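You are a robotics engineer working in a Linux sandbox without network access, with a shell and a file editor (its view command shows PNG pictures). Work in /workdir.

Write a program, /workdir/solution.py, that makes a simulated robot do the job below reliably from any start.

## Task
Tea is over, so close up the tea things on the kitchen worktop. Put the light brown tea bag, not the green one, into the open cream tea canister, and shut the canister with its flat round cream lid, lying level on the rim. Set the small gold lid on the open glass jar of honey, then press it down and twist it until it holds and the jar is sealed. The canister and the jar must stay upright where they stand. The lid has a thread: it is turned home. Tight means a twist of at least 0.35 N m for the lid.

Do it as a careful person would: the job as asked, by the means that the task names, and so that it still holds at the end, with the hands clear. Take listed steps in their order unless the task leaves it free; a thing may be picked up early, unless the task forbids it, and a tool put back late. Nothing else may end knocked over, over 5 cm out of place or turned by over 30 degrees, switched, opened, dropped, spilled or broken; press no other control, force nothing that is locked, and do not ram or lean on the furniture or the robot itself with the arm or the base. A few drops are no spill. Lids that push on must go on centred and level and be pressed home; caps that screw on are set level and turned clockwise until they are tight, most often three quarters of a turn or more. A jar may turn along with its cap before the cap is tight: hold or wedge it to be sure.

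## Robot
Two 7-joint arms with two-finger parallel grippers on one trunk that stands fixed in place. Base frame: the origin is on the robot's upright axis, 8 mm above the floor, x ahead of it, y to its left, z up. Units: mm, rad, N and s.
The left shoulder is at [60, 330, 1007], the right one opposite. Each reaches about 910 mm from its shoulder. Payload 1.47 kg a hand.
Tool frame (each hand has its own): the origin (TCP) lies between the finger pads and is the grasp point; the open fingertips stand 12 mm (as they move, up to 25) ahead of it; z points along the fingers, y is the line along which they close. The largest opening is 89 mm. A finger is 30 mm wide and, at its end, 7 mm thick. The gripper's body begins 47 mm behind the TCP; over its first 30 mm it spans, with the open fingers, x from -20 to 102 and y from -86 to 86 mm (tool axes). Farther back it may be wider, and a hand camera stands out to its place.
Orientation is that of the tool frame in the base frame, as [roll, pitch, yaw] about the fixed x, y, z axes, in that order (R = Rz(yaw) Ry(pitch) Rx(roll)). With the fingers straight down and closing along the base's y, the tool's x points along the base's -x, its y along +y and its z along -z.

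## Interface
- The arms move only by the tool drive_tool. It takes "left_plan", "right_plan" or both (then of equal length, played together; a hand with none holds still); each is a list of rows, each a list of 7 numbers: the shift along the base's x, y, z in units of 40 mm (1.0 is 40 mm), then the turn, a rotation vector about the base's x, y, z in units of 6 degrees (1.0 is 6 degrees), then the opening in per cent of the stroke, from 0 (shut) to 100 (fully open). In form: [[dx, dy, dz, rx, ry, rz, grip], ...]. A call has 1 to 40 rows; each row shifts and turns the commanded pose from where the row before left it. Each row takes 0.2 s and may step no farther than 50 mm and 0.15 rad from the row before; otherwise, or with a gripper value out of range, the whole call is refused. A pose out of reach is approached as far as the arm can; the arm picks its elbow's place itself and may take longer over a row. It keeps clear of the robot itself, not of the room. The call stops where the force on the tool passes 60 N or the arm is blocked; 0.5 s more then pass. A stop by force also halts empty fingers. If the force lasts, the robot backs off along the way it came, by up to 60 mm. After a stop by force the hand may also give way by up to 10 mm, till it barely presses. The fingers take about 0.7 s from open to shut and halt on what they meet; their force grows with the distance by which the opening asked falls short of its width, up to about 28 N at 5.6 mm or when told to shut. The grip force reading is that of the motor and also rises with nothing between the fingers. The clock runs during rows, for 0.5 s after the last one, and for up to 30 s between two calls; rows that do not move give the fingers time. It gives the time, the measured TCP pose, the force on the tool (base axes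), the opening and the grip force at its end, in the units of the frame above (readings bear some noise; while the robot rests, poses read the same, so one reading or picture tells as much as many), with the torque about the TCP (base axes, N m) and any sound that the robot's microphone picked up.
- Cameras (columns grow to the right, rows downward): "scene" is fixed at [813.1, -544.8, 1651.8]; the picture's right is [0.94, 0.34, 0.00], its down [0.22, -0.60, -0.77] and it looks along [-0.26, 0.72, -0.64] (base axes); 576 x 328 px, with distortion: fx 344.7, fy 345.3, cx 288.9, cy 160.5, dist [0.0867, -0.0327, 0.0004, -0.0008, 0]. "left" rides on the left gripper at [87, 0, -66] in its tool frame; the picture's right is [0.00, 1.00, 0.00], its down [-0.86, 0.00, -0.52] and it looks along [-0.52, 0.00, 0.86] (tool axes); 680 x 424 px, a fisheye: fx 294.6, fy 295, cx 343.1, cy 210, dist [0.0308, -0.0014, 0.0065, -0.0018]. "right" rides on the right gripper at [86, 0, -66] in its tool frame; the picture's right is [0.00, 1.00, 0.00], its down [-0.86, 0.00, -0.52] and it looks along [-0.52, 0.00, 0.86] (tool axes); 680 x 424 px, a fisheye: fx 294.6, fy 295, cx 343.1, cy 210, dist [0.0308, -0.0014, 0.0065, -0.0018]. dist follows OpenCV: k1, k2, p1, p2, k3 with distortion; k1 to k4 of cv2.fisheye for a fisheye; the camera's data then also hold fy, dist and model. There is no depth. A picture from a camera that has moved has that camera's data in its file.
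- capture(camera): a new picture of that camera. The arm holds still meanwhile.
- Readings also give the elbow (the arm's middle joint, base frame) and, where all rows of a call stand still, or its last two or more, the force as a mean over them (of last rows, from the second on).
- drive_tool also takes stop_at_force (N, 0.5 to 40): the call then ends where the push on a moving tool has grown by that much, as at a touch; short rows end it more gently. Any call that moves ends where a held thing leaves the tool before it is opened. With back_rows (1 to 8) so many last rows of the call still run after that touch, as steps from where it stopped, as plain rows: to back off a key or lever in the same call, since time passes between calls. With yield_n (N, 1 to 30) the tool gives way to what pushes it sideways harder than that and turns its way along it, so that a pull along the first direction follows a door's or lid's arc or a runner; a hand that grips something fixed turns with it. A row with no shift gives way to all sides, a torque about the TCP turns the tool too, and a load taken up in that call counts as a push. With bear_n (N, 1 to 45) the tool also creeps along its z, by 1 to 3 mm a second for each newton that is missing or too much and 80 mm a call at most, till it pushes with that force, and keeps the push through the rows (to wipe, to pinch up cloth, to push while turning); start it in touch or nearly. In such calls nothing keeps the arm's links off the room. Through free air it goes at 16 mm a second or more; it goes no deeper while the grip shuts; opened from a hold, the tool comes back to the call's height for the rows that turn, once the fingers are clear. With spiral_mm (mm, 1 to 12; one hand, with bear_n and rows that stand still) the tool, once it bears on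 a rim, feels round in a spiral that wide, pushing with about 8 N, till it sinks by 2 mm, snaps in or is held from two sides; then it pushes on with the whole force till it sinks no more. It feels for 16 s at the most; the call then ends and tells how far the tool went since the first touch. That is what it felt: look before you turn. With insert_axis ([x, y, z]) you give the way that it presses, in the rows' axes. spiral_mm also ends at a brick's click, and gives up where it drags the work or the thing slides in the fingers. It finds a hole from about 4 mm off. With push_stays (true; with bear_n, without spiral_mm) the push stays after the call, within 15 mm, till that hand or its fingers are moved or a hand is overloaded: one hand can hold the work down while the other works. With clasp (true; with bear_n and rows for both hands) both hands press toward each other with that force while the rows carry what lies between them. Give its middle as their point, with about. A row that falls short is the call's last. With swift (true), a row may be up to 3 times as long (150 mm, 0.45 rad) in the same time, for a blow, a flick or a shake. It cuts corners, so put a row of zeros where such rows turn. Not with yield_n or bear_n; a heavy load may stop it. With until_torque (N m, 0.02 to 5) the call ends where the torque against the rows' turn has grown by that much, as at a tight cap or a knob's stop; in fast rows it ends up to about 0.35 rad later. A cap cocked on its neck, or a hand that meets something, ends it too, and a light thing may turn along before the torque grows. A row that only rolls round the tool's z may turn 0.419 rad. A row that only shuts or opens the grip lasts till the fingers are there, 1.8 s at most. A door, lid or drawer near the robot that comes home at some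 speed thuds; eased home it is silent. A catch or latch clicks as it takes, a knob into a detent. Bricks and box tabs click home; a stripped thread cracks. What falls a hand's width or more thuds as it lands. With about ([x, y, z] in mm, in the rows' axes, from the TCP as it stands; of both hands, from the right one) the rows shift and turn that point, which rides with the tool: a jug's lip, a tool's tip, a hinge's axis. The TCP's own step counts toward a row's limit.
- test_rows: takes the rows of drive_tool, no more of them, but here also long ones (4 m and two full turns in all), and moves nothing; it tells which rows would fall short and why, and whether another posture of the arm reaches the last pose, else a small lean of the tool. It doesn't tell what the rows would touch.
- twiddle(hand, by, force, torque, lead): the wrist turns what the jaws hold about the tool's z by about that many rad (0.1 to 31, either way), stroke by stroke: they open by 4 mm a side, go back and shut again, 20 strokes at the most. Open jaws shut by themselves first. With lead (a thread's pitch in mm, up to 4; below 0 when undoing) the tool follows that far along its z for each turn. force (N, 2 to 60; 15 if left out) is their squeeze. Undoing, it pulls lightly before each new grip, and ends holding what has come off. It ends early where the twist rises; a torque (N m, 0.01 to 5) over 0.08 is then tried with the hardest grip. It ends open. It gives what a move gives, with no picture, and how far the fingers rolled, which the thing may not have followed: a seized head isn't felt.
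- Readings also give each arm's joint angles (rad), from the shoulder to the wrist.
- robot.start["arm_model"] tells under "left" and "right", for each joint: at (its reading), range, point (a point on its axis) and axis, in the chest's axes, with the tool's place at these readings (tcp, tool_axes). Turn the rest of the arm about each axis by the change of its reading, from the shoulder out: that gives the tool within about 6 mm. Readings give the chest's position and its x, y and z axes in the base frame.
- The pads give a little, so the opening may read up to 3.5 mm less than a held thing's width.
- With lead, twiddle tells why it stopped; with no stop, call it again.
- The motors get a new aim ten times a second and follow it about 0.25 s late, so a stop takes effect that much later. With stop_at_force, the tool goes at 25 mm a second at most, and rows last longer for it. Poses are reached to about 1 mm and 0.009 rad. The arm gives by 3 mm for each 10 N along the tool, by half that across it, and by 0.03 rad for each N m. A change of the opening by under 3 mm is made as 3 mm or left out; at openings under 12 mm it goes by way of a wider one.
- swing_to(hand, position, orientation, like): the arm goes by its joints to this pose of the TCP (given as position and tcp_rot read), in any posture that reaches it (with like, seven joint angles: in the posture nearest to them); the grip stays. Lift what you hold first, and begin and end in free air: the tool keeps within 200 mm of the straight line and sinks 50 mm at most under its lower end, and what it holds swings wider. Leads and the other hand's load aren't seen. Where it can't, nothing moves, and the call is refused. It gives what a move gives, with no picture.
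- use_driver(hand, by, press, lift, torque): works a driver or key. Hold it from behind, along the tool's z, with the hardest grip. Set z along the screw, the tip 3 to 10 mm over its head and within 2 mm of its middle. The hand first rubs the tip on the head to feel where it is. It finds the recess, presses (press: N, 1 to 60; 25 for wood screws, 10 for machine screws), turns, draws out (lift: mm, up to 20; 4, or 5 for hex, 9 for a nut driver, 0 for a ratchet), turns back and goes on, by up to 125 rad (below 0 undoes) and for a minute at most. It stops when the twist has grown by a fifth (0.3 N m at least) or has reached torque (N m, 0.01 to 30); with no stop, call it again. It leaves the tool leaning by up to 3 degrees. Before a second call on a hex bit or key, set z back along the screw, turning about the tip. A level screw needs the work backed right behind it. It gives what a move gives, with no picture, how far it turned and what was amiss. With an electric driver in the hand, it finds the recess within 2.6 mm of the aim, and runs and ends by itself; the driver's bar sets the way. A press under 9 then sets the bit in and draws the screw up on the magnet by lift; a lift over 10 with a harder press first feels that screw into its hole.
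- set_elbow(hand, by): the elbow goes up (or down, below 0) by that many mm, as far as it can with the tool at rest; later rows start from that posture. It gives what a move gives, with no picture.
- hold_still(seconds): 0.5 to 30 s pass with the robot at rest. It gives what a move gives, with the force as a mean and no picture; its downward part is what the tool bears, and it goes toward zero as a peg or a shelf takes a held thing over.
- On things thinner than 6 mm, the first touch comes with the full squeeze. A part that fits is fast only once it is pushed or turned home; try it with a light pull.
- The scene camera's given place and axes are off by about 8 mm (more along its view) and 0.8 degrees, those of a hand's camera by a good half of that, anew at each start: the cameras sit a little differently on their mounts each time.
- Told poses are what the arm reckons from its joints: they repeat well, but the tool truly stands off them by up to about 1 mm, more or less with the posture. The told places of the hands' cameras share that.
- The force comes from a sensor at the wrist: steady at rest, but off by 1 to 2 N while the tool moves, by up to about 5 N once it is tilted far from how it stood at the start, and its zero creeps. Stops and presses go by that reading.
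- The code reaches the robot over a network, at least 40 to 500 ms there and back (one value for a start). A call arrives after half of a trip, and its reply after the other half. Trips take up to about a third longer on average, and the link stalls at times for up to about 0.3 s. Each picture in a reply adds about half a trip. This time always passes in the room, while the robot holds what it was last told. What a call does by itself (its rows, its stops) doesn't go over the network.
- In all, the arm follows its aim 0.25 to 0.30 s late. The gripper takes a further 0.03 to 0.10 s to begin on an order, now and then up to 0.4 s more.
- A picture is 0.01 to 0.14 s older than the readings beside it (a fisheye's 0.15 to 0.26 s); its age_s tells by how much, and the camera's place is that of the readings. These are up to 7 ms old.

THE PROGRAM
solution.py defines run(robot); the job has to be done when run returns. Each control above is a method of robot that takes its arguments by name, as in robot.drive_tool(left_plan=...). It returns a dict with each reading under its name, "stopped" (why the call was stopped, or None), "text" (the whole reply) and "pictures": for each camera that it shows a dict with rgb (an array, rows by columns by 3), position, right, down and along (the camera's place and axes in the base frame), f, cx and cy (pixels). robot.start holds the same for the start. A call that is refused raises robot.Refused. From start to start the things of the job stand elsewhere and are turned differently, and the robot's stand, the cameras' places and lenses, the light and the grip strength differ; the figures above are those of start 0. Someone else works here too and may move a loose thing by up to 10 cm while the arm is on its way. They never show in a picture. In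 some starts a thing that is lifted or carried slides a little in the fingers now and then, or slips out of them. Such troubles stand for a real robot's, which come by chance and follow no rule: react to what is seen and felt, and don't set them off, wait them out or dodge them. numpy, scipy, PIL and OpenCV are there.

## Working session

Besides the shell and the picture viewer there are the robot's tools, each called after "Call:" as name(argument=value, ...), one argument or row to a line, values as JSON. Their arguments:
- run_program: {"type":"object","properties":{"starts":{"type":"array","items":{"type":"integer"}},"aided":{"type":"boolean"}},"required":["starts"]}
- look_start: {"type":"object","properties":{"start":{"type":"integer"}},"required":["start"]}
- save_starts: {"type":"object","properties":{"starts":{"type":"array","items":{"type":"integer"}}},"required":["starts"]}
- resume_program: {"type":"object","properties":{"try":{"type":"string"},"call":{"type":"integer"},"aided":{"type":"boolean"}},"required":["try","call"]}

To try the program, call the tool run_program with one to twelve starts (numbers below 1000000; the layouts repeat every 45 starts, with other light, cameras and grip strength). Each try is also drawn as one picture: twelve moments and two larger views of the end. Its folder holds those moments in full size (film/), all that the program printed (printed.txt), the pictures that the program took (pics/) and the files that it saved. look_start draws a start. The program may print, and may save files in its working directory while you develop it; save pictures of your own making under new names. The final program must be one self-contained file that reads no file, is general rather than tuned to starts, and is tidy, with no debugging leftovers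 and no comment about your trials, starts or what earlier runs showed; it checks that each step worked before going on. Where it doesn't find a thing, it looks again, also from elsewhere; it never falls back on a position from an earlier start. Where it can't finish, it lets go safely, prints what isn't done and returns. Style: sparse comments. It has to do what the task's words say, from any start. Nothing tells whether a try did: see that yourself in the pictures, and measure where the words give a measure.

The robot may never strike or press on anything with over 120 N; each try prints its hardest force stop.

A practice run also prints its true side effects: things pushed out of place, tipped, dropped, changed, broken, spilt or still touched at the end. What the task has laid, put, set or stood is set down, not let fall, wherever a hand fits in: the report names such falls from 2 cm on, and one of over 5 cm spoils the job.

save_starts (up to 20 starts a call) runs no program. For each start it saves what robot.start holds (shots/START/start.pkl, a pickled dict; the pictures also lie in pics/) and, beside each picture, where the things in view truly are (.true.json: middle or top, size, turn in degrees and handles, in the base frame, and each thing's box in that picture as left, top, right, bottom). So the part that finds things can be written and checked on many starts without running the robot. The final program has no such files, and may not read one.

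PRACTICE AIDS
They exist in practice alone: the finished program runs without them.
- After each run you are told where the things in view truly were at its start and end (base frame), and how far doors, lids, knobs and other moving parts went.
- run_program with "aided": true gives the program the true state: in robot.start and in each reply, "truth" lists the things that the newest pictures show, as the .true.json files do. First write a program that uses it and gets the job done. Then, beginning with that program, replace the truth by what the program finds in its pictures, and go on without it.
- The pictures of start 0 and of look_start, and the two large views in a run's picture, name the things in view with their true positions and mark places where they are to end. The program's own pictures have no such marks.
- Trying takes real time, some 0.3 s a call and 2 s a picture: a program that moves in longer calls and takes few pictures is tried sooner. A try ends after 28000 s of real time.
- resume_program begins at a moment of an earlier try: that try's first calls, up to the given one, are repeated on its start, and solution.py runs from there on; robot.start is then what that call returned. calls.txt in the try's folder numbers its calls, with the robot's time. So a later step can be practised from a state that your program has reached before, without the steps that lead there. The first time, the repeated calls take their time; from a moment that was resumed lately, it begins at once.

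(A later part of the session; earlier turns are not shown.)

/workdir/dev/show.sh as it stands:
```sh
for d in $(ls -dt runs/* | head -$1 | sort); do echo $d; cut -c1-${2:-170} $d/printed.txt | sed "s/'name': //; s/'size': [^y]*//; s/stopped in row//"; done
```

```bash
cd /workdir; sh dev/show.sh 1 250
```

```text
runs/009_start0
swing left t 3.0 [ 560.1  330.2 1200.1] F [ 0.2 -0.2 -0.6] T [ 0.   -0.05  0.01] op 89.0 0.0 
 left t 5.1 [683.  264.4 972.9] F [-0.2  0.8  7.5] T [ 0.01 -0.75  0.06] op 64.0 0.1 
 left t 7.6 [690.9 264.2 961.1] F [-2.1  3.1 38.5] T [ 0.01 -3.51  0.47] op 64.0 0.1 
 left t 9.4 [690.6 264.1 960.9] F [-2.2  3.3 37.9] T [-0.03 -3.51  0.32] op 35.8 0.0 
   TRUTH {'breakfast tea bag', 'centre': [681.0, 265.0, 910.0], yaw': 7.0, 'tilt': 0, 'foot_top_z': [907.0, 914.0]}
 left t 11.9 [ 669.5  266.7 1052.2] F [-0.3 -0.2 -0.5] T [ 0.01 -0.07  0.  ] op 35.8 0.0 
   TRUTH {'breakfast tea bag', 'centre': [681.0, 265.0, 910.0], yaw': 7.0, 'tilt': 0, 'foot_top_z': [907.0, 914.0]}
 left t 14.3 [ 807.6  301.  1083.1] F [-0.3  0.  -0.3] T [-0.01 -0.05 -0.01] op 35.8 0.1 
 left t 16.9 [ 809.   299.4 1041.4] F [ 0.1 -0.3 -0.1] T [0.02 0.01 0.  ] op 35.8 0.1 
 left t 19.5 [ 809.7  298.1 1019.7] F [-0.1 -0.1  0.4] T [0. 0. 0.] op 35.8 0.0  10 (left hand): the force on the tool changed by as much as was asked; the commanded pose now lies on the row's line, as far along as the tool got
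   TRUTH {'breakfast tea bag', 'centre': [681.0, 265.0, 910.0], yaw': 7.0, 'tilt': 0, 'foot_top_z': [907.0, 914.0]}
   TRUTH {'tea canister', 'centre': [809.0, 297.0, 974.0], yaw': 0.0, 'tilt': 0, 'foot_top_z': [907.0, 1042.0]}
 left t 20.5 [ 809.4  299.  1024. ] F [-0.3 -0.1 -0.1] T [ 0.01 -0.04 -0.01] op 35.8 0.0 
 left t 22.2 [ 809.6  299.1 1024.1] F [0.3 0.7 0.8] T [-0.03  0.   -0.02] op 49.9 0.0 
t: 22.2
left_position: [809.6, 299.1, 1024.1]
left_tcp_rot: [3.138, -0.327, -0.038]
left_ft_force: [0.3, 0.7, 0.8]
left_mean force: [0.0, 0.42, 0.53]
left_ft_torque: [-0.03, 0.0, -0.02]
left_opening: 49.9
left_gripper_force: 0.0
left_joint angles: [-0.227, 0.949, 0.75, 0.695, -0.648, 1.316, 0.192]
left_elbow: [322.0, 353.9, 1146.1]
right_position: [380.7, -93.0, 1233.3]
right_tcp_rot: [-3.14, 0.0, 3.14]
right_ft_force: [0.2, 0.1, -0.1]
right_mean force: [0.15, 0.07, -0.1]
right_ft_torque: [0.0, 0.03, -0.01]
right_opening: 89.0
right_gripper_force: 0.0
right_joint angles: [0.663, -0.113, -0.023, 1.382, -0.003, 1.874, -2.501]
right_elbow: [75.9, -319.0, 1303.9]
left joints allow a turn about the tool's z of: [3.316, -2.967]
chest position: [0.1, -0.0, 1006.9]
chest axes: [[1.0, 0.0, 0.0], [0.0, 1.0, 0.0], [0.0, 0.0, 1.0]]
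 left t 24.3 [ 808.5  299.7 1091.5] F [-0.2 -0.4 -0.2] T [ 0.05 -0.04  0.02] op 49.9 0.0 
   TRUTH {'breakfast tea bag', 'centre': [681.0, 265.0, 910.0], yaw': 7.0, 'tilt': 0, 'foot_top_z': [907.0, 914.0]}
   TRUTH {'tea canister', 'centre': [805.0, 298.0, 974.0], yaw': -2.0, 'tilt': 0, 'foot_top_z': [907.0, 1042.0]}
 left t 26.3 [ 640.8  410.8 1087.7] F [-0.2  0.4 -0.1] T [-0.04 -0.02 -0.04] op 89.0 0.0 
 left t 28.6 [650.3 409.3 947.9] F [ 1.1  0.6 28.9] T [-0.47  0.05  0.03] op 89.6 0.7 
 left t 31.5 [656.3 409.4 947.4] F [-7.3 -0.9 58. ] T [-0.92  0.28 -0.1 ] op 89.6 1.1 
 left t 33.1 [656.4 409.4 947.5] F [-6.6 -0.7 57.8] T [-0.9   0.29 -0.05] op 89.6 26.2 
 left t 35.1 [645.8 413.8 981.2] F [ 0.1  0.2 -0.4] T [-0.03 -0.02 -0.04] op 0.0 23.0  4 (left hand): the held thing left the tool; the commanded pose is now the measured one
 left t 37.8 [ 767.7  302.2 1078.1] F [-0.1 -0.2 -0.1] T [ 0.01 -0.03 -0.01] op 0.0 22.6 
   TRUTH {'tea canister', 'centre': [805.0, 298.0, 974.0], yaw': -2.0, 'tilt': 0, 'foot_top_z': [907.0, 1042.0]}
   TRUTH {'tea canister lid', 'centre': [643.0, 404.0, 920.0], yaw': 15.0, 'tilt': 0, 'foot_top_z': [907.0, 933.0]}
 left t 42.3 [ 768.   302.4 1042.1] F [0.1 0.3 0.6] T [-0.04  0.   -0.03] op 0.0 23.1 
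   TRUTH {'tea canister', 'centre': [793.0, 300.0, 974.0], yaw': -4.0, 'tilt': 0, 'foot_top_z': [907.0, 1042.0]}
   TRUTH {'tea canister lid', 'centre': [643.0, 404.0, 920.0], yaw': 15.0, 'tilt': 0, 'foot_top_z': [907.0, 933.0]}
 left t 44.5 [ 767.9  302.2 1044.2] F [-0.3  0.4  2.1] T [0.05 0.   0.  ] op 90.2 0.1 
 left t 46.4 [ 757.5  302.  1046.1] F [ 0.6 -0.1  3.5] T [ 0.04  0.02 -0.03] op 90.9 0.0 
 left t 47.5 [ 757.8  302.2 1094.1] F [ 0.3  0.  -0.5] T [-0.02  0.02 -0.03] op 89.0 0.1 
   TRUTH {'tea canister', 'centre': [756.0, 301.0, 974.0], yaw': -3.0, 'tilt': 0, 'foot_top_z': [907.0, 1042.0]}
   TRUTH {'tea canister lid', 'centre': [643.0, 404.0, 920.0], yaw': 15.0, 'tilt': 0, 'foot_top_z': [907.0, 933.0]}
swing right t 50.9 [ 560.  -330.5 1200. ] F [-2.3 -0.6 -0.7] T [ 0.1  -0.29  0.1 ] op 89.0 0.0 
 right t 53.3 [ 781.8 -145.2  992.2] F [-1.1  0.1  0. ] T [ 0.02 -0.14 -0.02] op 73.9 0.1 
 right t 56.4 [ 781.5 -146.   935.3] F [-1.5 -0.8 -1.1] T [ 0.07 -0.25  0.02] op 73.6 0.2 
   TRUTH {'clover honey jar', 'centre': [733.0, -40.0, 963.0], yaw': -123.0, 'tilt': 0, 'foot_top_z': [906.0, 1020.0]}
   TRUTH {'lid', 'centre': [781.0, -146.0, 914.0], yaw': 7.0, 'tilt': 0, 'foot_top_z': [907.0, 922.0]}
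 right t 58.5 [ 781.6 -145.6  936.7] F [-1.8  1.1  1.6] T [ 0.08 -0.27 -0.02] op 57.6 27.9 
 right t 60.5 [ 781.6 -145.9 1065.9] F [-1.5  0.5 -1.3] T [ 0.   -0.26 -0.05] op 57.6 27.9 
   TRUTH {'clover honey jar', 'centre': [733.0, -40.0, 963.0], yaw': -124.0, 'tilt': 0, 'foot_top_z': [907.0, 1020.0]}
   TRUTH {'lid', 'centre': [781.0, -145.0, 1044.0], yaw': 7.0, 'tilt': 0, 'foot_top_z': [1036.0, 1051.0]}
 right t 62.7 [ 733.6  -44.4 1058.4] F [-1.2  0.7 -0.4] T [ 0.   -0.12 -0.09] op 57.6 28.0 
   TRUTH {'clover honey jar', 'centre': [733.0, -40.0, 963.0], yaw': -124.0, 'tilt': 0, 'foot_top_z': [907.0, 1020.0]}
   TRUTH {'lid', 'centre': [733.0, -44.0, 1036.0], yaw': 45.0, 'tilt': 0, 'foot_top_z': [1028.0, 1044.0]}
 right t 66.4 [ 733.9  -44.6 1049.7] F [-1.   0.2  0.3] T [ 0.08 -0.11 -0.08] op 57.6 27.7  14 (right hand): the force on the tool changed by as much as was asked; the commanded pose now lies on the row's line, as far along as the tool 
t: 66.4
left_position: [757.7, 302.3, 1094.0]
left_tcp_rot: [3.142, -0.611, -0.047]
left_ft_force: [-0.2, -0.4, -0.7]
left_ft_torque: [0.03, -0.08, 0.02]
left_opening: 89.0
left_gripper_force: 0.1
left_joint angles: [-0.665, 0.468, 0.901, 1.487, -0.543, 0.771, 0.3]
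left_elbow: [212.1, 397.1, 1254.0]
right_position: [733.9, -44.6, 1049.7]
right_tcp_rot: [3.137, -0.524, 0.923]
right_ft_force: [-1.0, 0.2, 0.3]
right_ft_torque: [0.08, -0.11, -0.08]
right_opening: 57.6
right_gripper_force: 27.7
right_joint angles: [-0.274, 0.84, 1.079, 1.145, -0.569, 1.021, -0.307]
right_elbow: [298.1, -349.2, 1183.9]
right joints allow a turn about the tool's z of: [3.665, -2.793]
chest position: [-0.2, 0.2, 1007.1]
chest axes: [[1.0, 0.0, 0.0], [0.0, 1.0, 0.0], [0.0, 0.0, 1.0]]
 14 (right hand): the force on the tool changed by as much as was asked; the commanded pose now lies on the row's line, as far along as the tool got
   TRUTH {'clover honey jar', 'centre': [733.0, -40.0, 963.0], yaw': -124.0, 'tilt': 0, 'foot_top_z': [907.0, 1020.0]}
   TRUTH {'lid', 'centre': [733.0, -45.0, 1027.0], yaw': 45.0, 'tilt': 0, 'foot_top_z': [1020.0, 1035.0]}
 right t 69.2 [ 734.2  -43.3 1049.3] F [-0.6  0.9 10. ] T [ 0.04 -0.46  0.07] op 57.6 27.9 
t: 69.2
left_position: [757.5, 302.4, 1094.2]
left_tcp_rot: [3.142, -0.611, -0.047]
left_ft_force: [0.0, -0.1, -0.3]
left_ft_torque: [-0.01, -0.01, -0.01]
left_opening: 89.0
left_gripper_force: 0.1
left_joint angles: [-0.665, 0.468, 0.901, 1.487, -0.543, 0.771, 0.3]
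left_elbow: [212.1, 397.1, 1254.0]
right_position: [734.2, -43.3, 1049.3]
right_tcp_rot: [-3.126, -0.539, -0.126]
right_ft_force: [-0.6, 0.9, 10.0]
right_ft_torque: [0.04, -0.46, 0.07]
right_opening: 57.6
right_gripper_force: 27.9
right_joint angles: [0.101, 0.66, 0.611, 1.154, -0.778, 1.061, 0.918]
right_elbow: [268.9, -278.1, 1212.0]
right joints allow a turn about the tool's z of: [2.269, -4.014]
chest position: [-0.5, 0.2, 1007.1]
chest axes: [[1.0, 0.0, 0.0003], [0.0, 1.0, 0.0], [-0.0003, 0.0, 1.0]]
   TRUTH {'clover honey jar', 'centre': [740.0, -39.0, 963.0], yaw': -154.0, 'tilt': 0, 'foot_top_z': [907.0, 1020.0]}
   TRUTH {'lid', 'centre': [734.0, -42.0, 1027.0], yaw': -14.0, 'tilt': 1, 'foot_top_z': [1018.0, 1035.0]}
 right t 72.1 [ 734.4  -43.8 1048.8] F [-1.  -0.7 -0.5] T [ 0.11 -0.18  0.07] op 67.5 0.0 
 right t 74.7 [ 733.6  -44.6 1037.2] F [-1.1  0.3 -0.7] T [ 0.05 -0.14 -0.07] op 67.5 0.0 
 right t 76.4 [ 734.   -45.3 1038.3] F [-0.3  0.3  2.1] T [ 0.03 -0.05 -0.08] op 51.2 28.1 
 right t 79.0 [ 734.8  -45.1 1038.1] F [ 0.4 -0.3  9.9] T [-0.1  -0.26  0.07] op 51.2 27.5 
   TRUTH {'clover honey jar', 'centre': [743.0, -46.0, 963.0], yaw': 146.0, 'tilt': 0, 'foot_top_z': [907.0, 1020.0]}
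   TRUTH {'lid', 'centre': [712.0, -114.0, 914.0], yaw': -125.0, 'tilt': 180, 'foot_top_z': [907.0, 922.0]}
 right t 81.5 [ 734.8  -45.1 1038.2] F [-1.4  0.1 -1.3] T [ 0.01 -0.26  0.03] op 67.8 0.1 
 right t 84.0 [ 734.9  -45.5 1029.2] F [-1.   0.3 -0.5] T [ 0.03 -0.12 -0.08] op 67.8 0.0 
 right t 85.4 [ 734.6  -46.2 1030.4] F [-1.3 -0.7  2.8] T [ 0.07 -0.14 -0.09] op 51.2 27.4 
 right t 88.1 [ 735.6  -45.  1030.2] F [1.7 0.1 9.2] T [-0.01 -0.52  0.11] op 51.2 28.2 
   TRUTH {'clover honey jar', 'centre': [742.0, -45.0, 963.0], yaw': 90.0, 'tilt': 0, 'foot_top_z': [906.0, 1020.0]}
   TRUTH {'lid', 'centre': [711.0, -114.0, 914.0], yaw': -125.0, 'tilt': 180, 'foot_top_z': [907.0, 922.0]}
 right t 90.2 [ 735.6  -44.9 1030.3] F [-1.1 -0.5 -1.2] T [ 0.09 -0.23  0.07] op 67.8 0.0 
 right t 92.6 [ 734.9  -46.4 1019. ] F [-1.6  0.4 -0.9] T [ 0.05 -0.21 -0.12] op 67.8 0.0 
 right t 94.0 [ 734.9  -46.7 1020.8] F [-1.  -1.2  2.9] T [ 0.04 -0.14 -0.1 ] op 56.0 27.9 
 right t 96.7 [ 735.1  -47.2 1020.7] F [-0.9 -1.  10.6] T [-0.36 -0.22  0.11] op 56.0 27.5 
   TRUTH {'clover honey jar', 'centre': [741.0, -48.0, 963.0], yaw': 31.0, 'tilt': 0, 'foot_top_z': [907.0, 1020.0]}
   TRUTH {'lid', 'centre': [711.0, -114.0, 914.0], yaw': -125.0, 'tilt': 180, 'foot_top_z': [907.0, 922.0]}
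 right t 98.8 [ 735.1  -47.2 1020.8] F [-1.1 -0.2 -0.7] T [ 0.05 -0.2   0.05] op 67.5 0.0 
 right t 101.1 [ 734.7  -47.3 1011.3] F [-1.3 -0.9  1.7] T [-0.01 -0.26 -0.15] op 67.8 1.0 
 right t 102.5 [ 734.8  -46.8 1013.1] F [-2.  -1.   3.8] T [ 0.   -0.29 -0.14] op 57.9 27.8 
 right t 105.2 [ 737.   -48.3 1013.6] F [ 1.6 -1.7 10.5] T [-0.18 -0.41  0.09] op 57.9 27.9 
   TRUTH {'clover honey jar', 'centre': [752.0, -50.0, 963.0], yaw': -11.0, 'tilt': 1, 'foot_top_z': [906.0, 1021.0]}
   TRUTH {'lid', 'centre': [711.0, -114.0, 914.0], yaw': -125.0, 'tilt': 180, 'foot_top_z': [907.0, 922.0]}
 right t 107.7 [ 736.9  -48.4 1013.6] F [-1.1 -0.5 -0.3] T [ 0.08 -0.16  0.07] op 67.5 0.0 
 right t 110.0 [ 735.2  -47.7 1003.6] F [-0.5 -0.9  1.3] T [ 0.01 -0.2  -0.14] op 67.8 1.3 
 right t 111.4 [ 735.2  -46.6 1006. ] F [-2.4 -1.3  4.4] T [ 0.02 -0.31 -0.14] op 56.3 28.1 
 right t 114.1 [ 735.8  -43.2 1006.1] F [ 0.9  2.2 10.8] T [ 0.09 -0.47  0.08] op 56.3 27.9 
   TRUTH {'clover honey jar', 'centre': [767.0, -46.0, 964.0], yaw': -47.0, 'tilt': 2, 'foot_top_z': [906.0, 1021.0]}
   TRUTH {'lid', 'centre': [711.0, -114.0, 914.0], yaw': -125.0, 'tilt': 180, 'foot_top_z': [907.0, 922.0]}
 right t 116.6 [ 735.6  -42.7 1006.1] F [-1.3 -0.8 -0.7] T [ 0.11 -0.21  0.09] op 67.8 0.1 
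 right t 118.9 [735.8 -47.4 995.4] F [-0.7 -0.4  0.8] T [ 0.01 -0.23 -0.14] op 68.5 0.7 
 right t 120.5 [735.3 -47.7 994.4] F [-1.5  0.7 -0.7] T [ 0.01 -0.19 -0.11] op 0.0 18.9 
 right t 123.3 [735.8 -48.5 949.8] F [-1.4 -0.9 -1. ] T [ 0.13 -0.25  0.11] op 0.0 18.5 
   TRUTH {'clover honey jar', 'centre': [773.0, -1.0, 963.0], yaw': -43.0, 'tilt': 0, 'foot_top_z': [907.0, 1020.0]}
   TRUTH {'lid', 'centre': [711.0, -114.0, 914.0], yaw': -125.0, 'tilt': 180, 'foot_top_z': [907.0, 922.0]}
 right t 125.4 [735.2 -48.1 949.9] F [-1.5 -0.9 -1.1] T [ 0.07 -0.21  0.08] op 67.2 0.1 
 right t 127.6 [734.9 -47.2 950.1] F [-1.4  0.5 -0.3] T [ 0.02 -0.16 -0.09] op 67.5 0.0 
 right t 129.3 [735.3 -48.1 949.9] F [-1.5  0.5 -0.4] T [ 0.02 -0.18 -0.12] op 0.0 23.1 
 right t 132.0 [737.1 -48.1 934.5] F [-1.7 -1.9  9.2] T [ 0.   -0.18  0.07] op 0.0 21.7 
   TRUTH {'clover honey jar', 'centre': [781.0, 17.0, 963.0], yaw': -57.0, 'tilt': 0, 'foot_top_z': [906.0, 1019.0]}
   TRUTH {'lid', 'centre': [711.0, -114.0, 914.0], yaw': -125.0, 'tilt': 180, 'foot_top_z': [906.0, 921.0]}
 right t 134.7 [737.1 -48.8 934. ] F [-1.6 -0.9 -1.4] T [ 0.01 -0.21  0.04] op 67.5 0.0 
 right t 136.9 [736.9 -46.1 930.1] F [-1.6  1.3  5.8] T [ 0.12 -0.12 -0.2 ] op 67.8 0.6 
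 right t 138.8 [736.2 -46.8 934.5] F [-4.7  0.4  9.9] T [ 0.04 -0.2  -0.15] op 0.0 22.3 
 right t 139.9 [735.8 -45.4 935.3] F [-1.8  1.3 -0.2] T [-0.03 -0.19 -0.13] op 0.0 23.1  3 (right hand): the held thing left the tool; the commanded pose is now the measured one
   TRUTH {'clover honey jar', 'centre': [781.0, 19.0, 963.0], yaw': -58.0, 'tilt': 0, 'foot_top_z': [907.0, 1020.0]}
   TRUTH {'lid', 'centre': [715.0, -117.0, 914.0], yaw': -117.0, 'tilt': 180, 'foot_top_z': [907.0, 922.0]}
 right t 141.7 [736.5 -46.7 934.1] F [-1.6  0.2 -0.3] T [ 0.04 -0.18 -0.1 ] op 67.8 0.0 
 right t 142.8 [736.8 -47.  983.8] F [-1.7  0.5 -0.7] T [ 0.03 -0.2  -0.12] op 67.8 0.0 
```

```bash
cd /workdir && cat > dev/lib0.py <<'E'
import numpy as np, cv2, pickle
from scipy.spatial.transform import Rotation as Rot
np.set_printoptions(precision=2,suppress=True,linewidth=200)
UP=np.array([0,0,1.])
def unit(v): v=np.asarray(v,float); return v/np.linalg.norm(v)
def rot(axis,deg): return Rot.from_rotvec(unit(axis)*np.radians(deg)).as_matrix()
def attitude(heading,lean,roll=0.):
    a=np.radians(lean)
    R=np.array([[np.cos(a),0,np.sin(a)],[0,-1,0],[np.sin(a),0,-np.cos(a)]])
    return rot(UP,heading)@R@rot(UP,roll)
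def tip(mm): return 11.6+np.sqrt(55**2-(mm/2-9)**2)-42.04
class Arm:
    def __init__(s,robot,side):
        s.robot=robot;s.side=side
        s.shoulder=np.array([60,330 if side=='left' else -330,1007.])
        s.read(robot.start);s.grip=s.opening/.89;s.sync()
    def sync(s): s.cp=s.p.copy();s.cR=s.R.copy()
    def read(s,r):
        k=s.side+'_';s.r=r
        s.p=np.array(r[k+'position']);s.R=Rot.from_euler('xyz',r[k+'tcp_rot']).as_matrix()
        s.F=np.array(r.get(k+'mean force',r[k+'ft_force']));s.T=np.array(r[k+'ft_torque']);s.opening=r[k+'opening'];s.q=np.array(r[k+'joint angles'])
        return r
    def heading(s,p): return np.degrees(np.arctan2(p[1]-s.shoulder[1],p[0]-s.shoulder[0]))
    def slack(s,p,R):
        v=p-R[:,2]*247-s.shoulder;a=v@R[:,2]
        return 648.8-np.hypot(a,np.sqrt(v@v-a*a)-76)
    def log(s,tag=''):
        extra=[l for l in s.r['text'].split('\n') if not l.startswith(('left','right','chest','t:','stops so'))]
        print(tag,s.side[0],'t %.1f'%s.r['t'],s.p,'err',s.p-s.cp,'F',s.F,'T',s.T,'op',s.opening,s.r[s.side+'_gripper_force'],' | '.join(extra))
    def move(s,p=None,R=None,mm=None,step=40,turn=.14,wait=0,pivot=None,**kw):
        if mm is not None: s.grip=min(100,mm/.89)
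        p=s.cp if p is None else np.asarray(p,float);R=s.cR if R is None else R
        c=np.zeros(3) if pivot is None else np.asarray(pivot,float)
        p0,R0=s.cp,s.cR
        d=p+R@c-p0-R0@c;w=Rot.from_matrix(R@R0.T).as_rotvec()
        n=int(min(40-wait,max(1,np.ceil(np.linalg.norm(p-p0)/step),np.ceil(np.linalg.norm(w)/turn))))
        at=lambda f:(p0+R0@c+d*f-Rot.from_rotvec(w*f).as_matrix()@R0@c,Rot.from_rotvec(w*f).as_matrix()@R0)
        rows=[[*map(float,(at((i+1)/n)[0]-at(i/n)[0])/40),*map(float,np.degrees(w)/n/6),float(min(100,s.grip))] for i in range(n)]
        r=s.read(s.robot.drive_tool(**{s.side+'_plan':rows+[[0]*6+[min(100,s.grip)]]*wait},**kw))
        s.cp,s.cR=p,R
        if r['stopped']:
            if "row's line" in r['stopped']:
                f=(s.p-p0)@d/(d@d) if d@d>1 else Rot.from_matrix(s.R@R0.T).as_rotvec()@w/(w@w)
                s.cp,s.cR=at(f)
            else: s.sync()
        s.log();return r
    def swing(s,p,R,like=(0,0,0,1.4,0,.6,0)):
        r=s.read(s.robot.swing_to(hand=s.side,position=list(map(float,p)),orientation=list(map(float,Rot.from_matrix(R).as_euler('xyz'))),like=list(map(float,like))));s.sync();s.log('swing');return r
N='tea canister lid';B='breakfast tea bag';C='tea canister';J='clover honey jar';G='lid'
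TR={}
def tr(r,*names):
    for t in r['truth']:
        TR[t['name']]=t
        if t['name'] in names: print('   TRUTH',t['name'],t['centre'],'yaw',t['yaw'],'tilt',t['tilt'],t['foot_top_z'])
def foot(n): return np.array(TR[n]['centre'][:2]+[TR[n]['foot_top_z'][0]])
E
cat dev/lib0.py > solution.py; cat >> solution.py <<'E'
def run(robot):
    R=Arm(robot,'right');tr(robot.start)
    h=R.heading(foot(J))-10
    r=R.swing(R.shoulder+rot(UP,h)@[500,0,190],attitude(h,45))
    see=lambda *n:tr(robot.capture(camera='right'),*n)
    see(J,G)
    pv=np.array([-13,0,tip(57)])
    def gp(c,h):
        A=attitude(h,lean);return c-A@pv,A
    hj=R.heading(foot(J))
    for lean in range(15,80,5):
        if R.slack(*gp(foot(J)+UP*125,hj+35))>8:break
    print('lean',lean)
    for k in range(3):
        cap=foot(G);h=R.heading(cap)
        def gap(h):
            v=rot(UP,h).T@(foot(J)-cap);return np.hypot(max(0,abs(v[1])-80),max(0,abs(v[0]+20)-50))-34
        h=max(h+np.arange(-30,61,10),key=lambda x:min(gap(x),10)-abs(x-h)*.01+min(0,R.slack(*gp(cap+UP*130,x))))
        R.move(*gp(cap+UP*130,h),68)
        R.move(*gp(cap+UP*25,h),step=15)
        see(J,G)
        if np.linalg.norm(foot(G)-cap)<2:break
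    R.move(*gp(cap+UP*4,h),step=5)
    R.move(mm=0,wait=3)
    R.move(R.cp+UP*130,step=20)
    for k in range(3):
        jar=foot(J)+UP*113;h=R.heading(jar)
        R.move(*gp(jar+UP*14,h+30),step=20)
        see(J,G)
        if np.linalg.norm(foot(J)+UP*113-jar)<2:break
    e=(foot(J)-foot(G)+R.p-R.cp)*[1,1,0];print('corr',e)
    R.move(R.cp+e)
    R.move(R.cp-UP*28,step=1,stop_at_force=5)
    see(J,G)
    R.move(R.cp-UP*3,step=1,wait=4)
    see(J,G)
    for k in range(8):
        c=R.cp+R.cR@pv;z=(R.p+R.R@pv)[2]
        R.move(*gp(c,h-30),pivot=pv,until_torque=.5,turn=.1)
        see(J,G)
        c=R.cp+R.cR@pv;c[2]=(R.p+R.R@pv)[2]
        R.move(c-R.cR@pv)
        R.move(mm=68)
        R.move(*gp(c,h+30),pivot=pv)
        if k==7:break
        R.move(mm=0,wait=1)
        R.move(R.cp-UP*4,step=2,wait=3)
    R.move(*gp(c+UP*25,h+15));R.move(mm=40)
    pv=np.array([-15,0,tip(40)]);see(J,G)
    R.move(*gp(foot(G)+UP*22,h+15))
    R.move(*gp(foot(G)+UP*10,h+15),step=1,stop_at_force=4)
    for dz in [6,4,4,4,4]:
        R.move(R.cp-UP*dz,step=1,wait=4)
        c=R.cp+R.cR@pv;A=rot(UP,-10)@R.cR
        r=R.move(c-A@pv,A,pivot=pv,turn=.03)
        see(J,G)
        if R.F[2]>45 or r['stopped']:break
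    R.move(R.p+UP*40,step=5)
    see(J,G)
E
cat > dev/show.sh <<'E'
n=$(ls -d runs/* | tail -1 | cut -c6-8)
for s in $1; do for d in runs/${n}_start$s; do echo $d; cut -c1-${2:-200} $d/printed.txt | sed "s/stopped in row//; s/the force on the tool changed.*/TOUCH/"; done; done
E
```

```text
(no output)
```

Call:
run_program(
  starts=[1,2],
  aided=true,
)

```text
start 1: the program ran to its end; ended at 145 s after 91 calls; force stops 0; side effects: none; picture: runs/010_start1/film.png
truly, at the start (base frame, mm): breakfast tea bag middle [616.0, -384.0, 914.0], turned -50.0 degrees; tea canister middle [715.0, -470.0, 978.0], turned -50.0 degrees; tea canister lid middle [750.0, -310.0, 924.0], turned -50.0 degrees; clover honey jar middle [504.0, -610.0, 967.0], turned 161.0 degrees; lid middle [327.0, -692.0, 918.0], turned -50.0 degrees; large glass board middle [348.0, -687.0, 908.0], turned -50.0 degrees
truly, at the end (base frame, mm): breakfast tea bag middle [616.0, -384.0, 914.0], turned -50.0 degrees; tea canister middle [715.0, -470.0, 978.0], turned -50.0 degrees; tea canister lid middle [750.0, -310.0, 924.0], turned -50.0 degrees; clover honey jar middle [508.0, -609.0, 967.0], turned -96.0 degrees; lid middle [508.0, -609.0, 1020.0], turned -166.0 degrees; large glass board middle [349.0, -687.0, 908.0], turned -50.0 degrees; white jug middle [635.0, -825.0, 1011.0], turned 30.0 degrees; brown mug middle [776.0, -649.0, 1180.0], turned -120.0 degrees; white mug middle [797.0, -629.0, 990.0], turned -145.0 degrees; grey mug middle [781.0, -729.0, 1080.0], turned -45.0 degrees; mug tree middle [811.0, -684.0, 1081.0], turned -50.0 degrees; kitchen roll middle [524.0, -958.0, 1021.0], turned -50.0 degrees; small glass board middle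 [723.0, -371.0, 908.0], turned -50.0 degrees; desert magnet middle [316.0, -473.0, 706.0], turned -140.0 degrees
19.0 [ 510.4 -610.6 1054.3] err [-1.64  0.89  0.  ] F [-0.4  0.   0.8] T [ 0.03 -0.01  0.01] op 40.5 0.1 stopped in row 10 (right hand): the force on the tool changed by as much as was asked; the commanded pose now lies on the row's line, as far along as the tool got
 r t 121.8 [ 510.5 -610.7 1053.8] err [-1.54  0.79  5.5 ] F [-1.79 -0.13  9.91] T [0.11 0.11 0.04] op 40.8 1.3 
 r t 123.7 [ 510.8 -612.1 1054.1] err [-0.69  0.75  5.8 ] F [ 0.5 -0.5  9.5] T [0.02 0.05 0.08] op 40.8 1.0 
   TRUTH clover honey jar [505.0, -610.0, 967.0] yaw -63.0 tilt 0 [911.0, 1024.0]
   TRUTH lid [505.0, -610.0, 1020.0] yaw -127.0 tilt 0 [1012.0, 1027.0]
 r t 126.3 [ 510.8 -612.9 1054.3] err [-0.69 -0.05 10.  ] F [-1.38 -0.63 15.37] T [0.09 0.1  0.04] op 36.3 2.5 
 r t 128.2 [ 511.  -613.6 1054.2] err [0.3  0.49 9.9 ] F [-0.7 -0.1 15.6] T [0.11 0.16 0.12] op 36.3 2.7 
   TRUTH clover honey jar [506.0, -609.0, 967.0] yaw -66.0 tilt 0 [911.0, 1024.0]
   TRUTH lid [506.0, -609.0, 1020.0] yaw -137.0 tilt 0 [1012.0, 1027.0]
 r t 130.8 [ 511.1 -613.7 1054. ] err [ 0.4   0.39 13.7 ] F [-2.16  0.15 21.91] T [0.09 0.24 0.07] op 36.9 3.6 
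 r t 132.7 [ 510.9 -614.7 1054.1] err [ 1.18  0.48 13.8 ] F [-0.3 -0.2 21.1] T [0.09 0.13 0.17] op 36.9 3.4 
   TRUTH clover honey jar [507.0, -609.0, 967.0] yaw -76.0 tilt 0 [911.0, 1024.0]
   TRUTH lid [507.0, -609.0, 1020.0] yaw -147.0 tilt 0 [1012.0, 1027.0]
 r t 135.3 [ 510.8 -614.8 1054. ] err [ 1.08  0.38 17.7 ] F [-1.36  0.01 27.36] T [0.15 0.16 0.11] op 37.5 5.2 
 r t 137.2 [ 509.8 -616.6 1053.8] err [ 1.24 -0.52 17.5 ] F [-0.1 -1.2 27.1] T [0.15 0.2  0.21] op 38.1 6.6 
   TRUTH clover honey jar [508.0, -610.0, 967.0] yaw -86.0 tilt 0 [911.0, 1024.0]
   TRUTH lid [508.0, -610.0, 1020.0] yaw -157.0 tilt 0 [1012.0, 1027.0]
 r t 139.8 [ 509.9 -616.8 1053.6] err [ 1.34 -0.72 21.3 ] F [-2.61  0.24 32.39] T [0.2  0.24 0.14] op 38.4 8.5 
 r t 142.2 [ 508.7 -617.3 1053. ] err [ 1.44 -0.54 20.7 ] F [-1.6 -1.1 32.2] T [0.27 0.13 0.26] op 39.9 8.7 
   TRUTH clover honey jar [509.0, -610.0, 967.0] yaw -96.0 tilt 0 [911.0, 1024.0]
   TRUTH lid [509.0, -610.0, 1020.0] yaw -167.0 tilt 0 [1012.0, 1027.0]
 r t 144.3 [ 505.8 -615.8 1058. ] err [0. 0. 0.] F [-0.7 -0.4  0.1] T [ 0.06 -0.1   0.03] op 40.5 0.1 stopped in row 6 (right hand): the held thing left the tool; the commanded pose is now the measured one
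   TRUTH clover honey jar [508.0, -609.0, 967.0] yaw -96.0 tilt 0 [911.0, 1024.0]
   TRUTH lid [508.0, -609.0, 1020.0] yaw -166.0 tilt 0 [1012.0, 1027.0]

start 2: the program ran to its end; ended at 146 s after 91 calls; force stops 0; side effects: s clover honey jar is still touched; picture: runs/010_start2/film.png
truly, at the start (base frame, mm): breakfast tea bag middle [670.0, 242.0, 921.0], turned 3.0 degrees; tea canister middle [799.0, 268.0, 985.0], turned 3.0 degrees; tea canister lid middle [692.0, 393.0, 931.0], turned 3.0 degrees; clover honey jar middle [697.0, 23.0, 974.0], turned -70.0 degrees
truly, at the end (base frame, mm): breakfast tea bag middle [670.0, 242.0, 921.0], turned 3.0 degrees; tea canister middle [799.0, 268.0, 985.0], turned 3.0 degrees; tea canister lid middle [692.0, 393.0, 931.0], turned 3.0 degrees; clover honey jar middle [702.0, 38.0, 974.0], turned -46.0 degrees; lid middle [777.0, 61.0, 925.0], turned -140.0 degrees; large glass board middle [750.0, -155.0, 915.0], turned 3.0 degrees; white jug middle [1033.0, -10.0, 1018.0], turned 83.0 degrees; white mug middle [975.0, 237.0, 997.0], turned -92.0 degrees; small glass board middle [725.0, 334.0, 915.0], turned 3.0 degrees; brown mug middle [978.0, 209.0, 1187.0], turned -67.0 degrees; grey mug middle [1045.0, 164.0, 1087.0], turned 8.0 degrees; mug tree middle [1027.0, 215.0, 1088.0], turned 3.0 degrees; desert magnet middle [557.0, -4.0, 713.0], turned -87.0 degrees; kitchen roll middle [1071.0, -179.0, 1028.0], turned 3.0 degrees; glacier magnet middle [566.0, -189.0, 743.0], turned -87.0 degrees; vineyard magnet middle [551.0, 126.0, 640.0], turned -87.0 degrees
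 45.31] F [ 0.6 -0.2 30.4] T [-0.5   0.61  0.14] op 46.8 5.4 
 r t 118.5 [ 756.    46.5 1014.4] err [-12.65 -11.06   0.  ] F [-0.4  0.   4.2] T [-0.11  0.05 -0.01] op 45.1 0.9 stopped in row 6 (right hand): the force on the tool changed by as much as was asked; the commanded pose now lies on the row's line, as far along as the tool got
 r t 121.2 [ 756.2   46.  1013.9] err [-12.45 -11.56   5.5 ] F [-0.38 -0.08  8.62] T [-0.16  0.16  0.01] op 46.0 1.6 
 r t 123.3 [ 757.4   45.9 1014. ] err [-11.66 -11.16   5.6 ] F [-0.3 -0.3  8.8] T [-0.13  0.18  0.01] op 45.6 2.2 
   TRUTH clover honey jar [719.0, 16.0, 974.0] yaw -11.0 tilt 0 [918.0, 1031.0]
   TRUTH lid [777.0, 61.0, 925.0] yaw -140.0 tilt 171 [911.0, 938.0]
 r t 126.0 [ 756.6   45.7 1014.1] err [-12.46 -11.36   9.7 ] F [ 0.31  0.09 12.04] T [-0.2   0.27  0.02] op 46.0 2.2 
 r t 128.0 [ 757.4   45.4 1014. ] err [-11.97 -11.1    9.6 ] F [ 1.1  0.2 11.7] T [-0.12  0.32  0.05] op 46.0 2.2 
   TRUTH clover honey jar [714.0, 22.0, 974.0] yaw -20.0 tilt 0 [918.0, 1031.0]
   TRUTH lid [777.0, 61.0, 925.0] yaw -140.0 tilt 171 [911.0, 938.0]
 r t 130.7 [ 757.    45.1 1013.9] err [-12.37 -11.4   13.5 ] F [ 0.36 -0.22 15.29] T [-0.15  0.39  0.03] op 46.4 3.0 
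 r t 132.6 [ 757.    44.3 1013.8] err [-12.58 -11.59  13.4 ] F [ 0.2 -0.3 15.4] T [-0.09  0.4   0.08] op 46.4 2.1 
   TRUTH clover honey jar [710.0, 28.0, 974.0] yaw -30.0 tilt 0 [917.0, 1031.0]
   TRUTH lid [777.0, 61.0, 925.0] yaw -140.0 tilt 171 [911.0, 938.0]
 r t 135.9 [ 756.5   44.4 1013.6] err [-13.08 -11.49  17.2 ] F [ 0.22  0.1  19.23] T [-0.12  0.51  0.05] op 46.4 3.6 
 r t 137.8 [ 755.1   42.3 1013.6] err [-14.58 -12.96  17.2 ] F [ 0.1  0.2 19.8] T [-0.02  0.53  0.06] op 46.8 3.4 
   TRUTH clover honey jar [706.0, 35.0, 974.0] yaw -40.0 tilt 0 [917.0, 1031.0]
   TRUTH lid [777.0, 61.0, 925.0] yaw -140.0 tilt 171 [911.0, 938.0]
 r t 140.5 [ 754.9   42.4 1013.3] err [-14.78 -12.86  20.9 ] F [ 0.03 -0.54 22.48] T [0.01 0.6  0.02] op 46.8 4.7 
 r t 144.2 [ 751.3   39.9 1013.5] err [-18.36 -14.71  21.1 ] F [ 0.9 -0.3 24. ] T [0.05 0.66 0.06] op 46.8 4.2 
   TRUTH clover honey jar [702.0, 38.0, 974.0] yaw -46.0 tilt 0 [917.0, 1031.0]
   TRUTH lid [777.0, 61.0, 925.0] yaw -140.0 tilt 171 [911.0, 938.0]
 r t 145.5 [ 751.2   39.7 1013.4] err [ -0.1  -0.2 -40.1] F [ 0.6  0.1 23.7] T [0.06 0.64 0.02] op 47.2 5.2 
   TRUTH clover honey jar [702.0, 38.0, 974.0] yaw -46.0 tilt 0 [917.0, 1031.0]
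   TRUTH lid [777.0, 61.0, 925.0] yaw -140.0 tilt 171 [911.0, 938.0]
```

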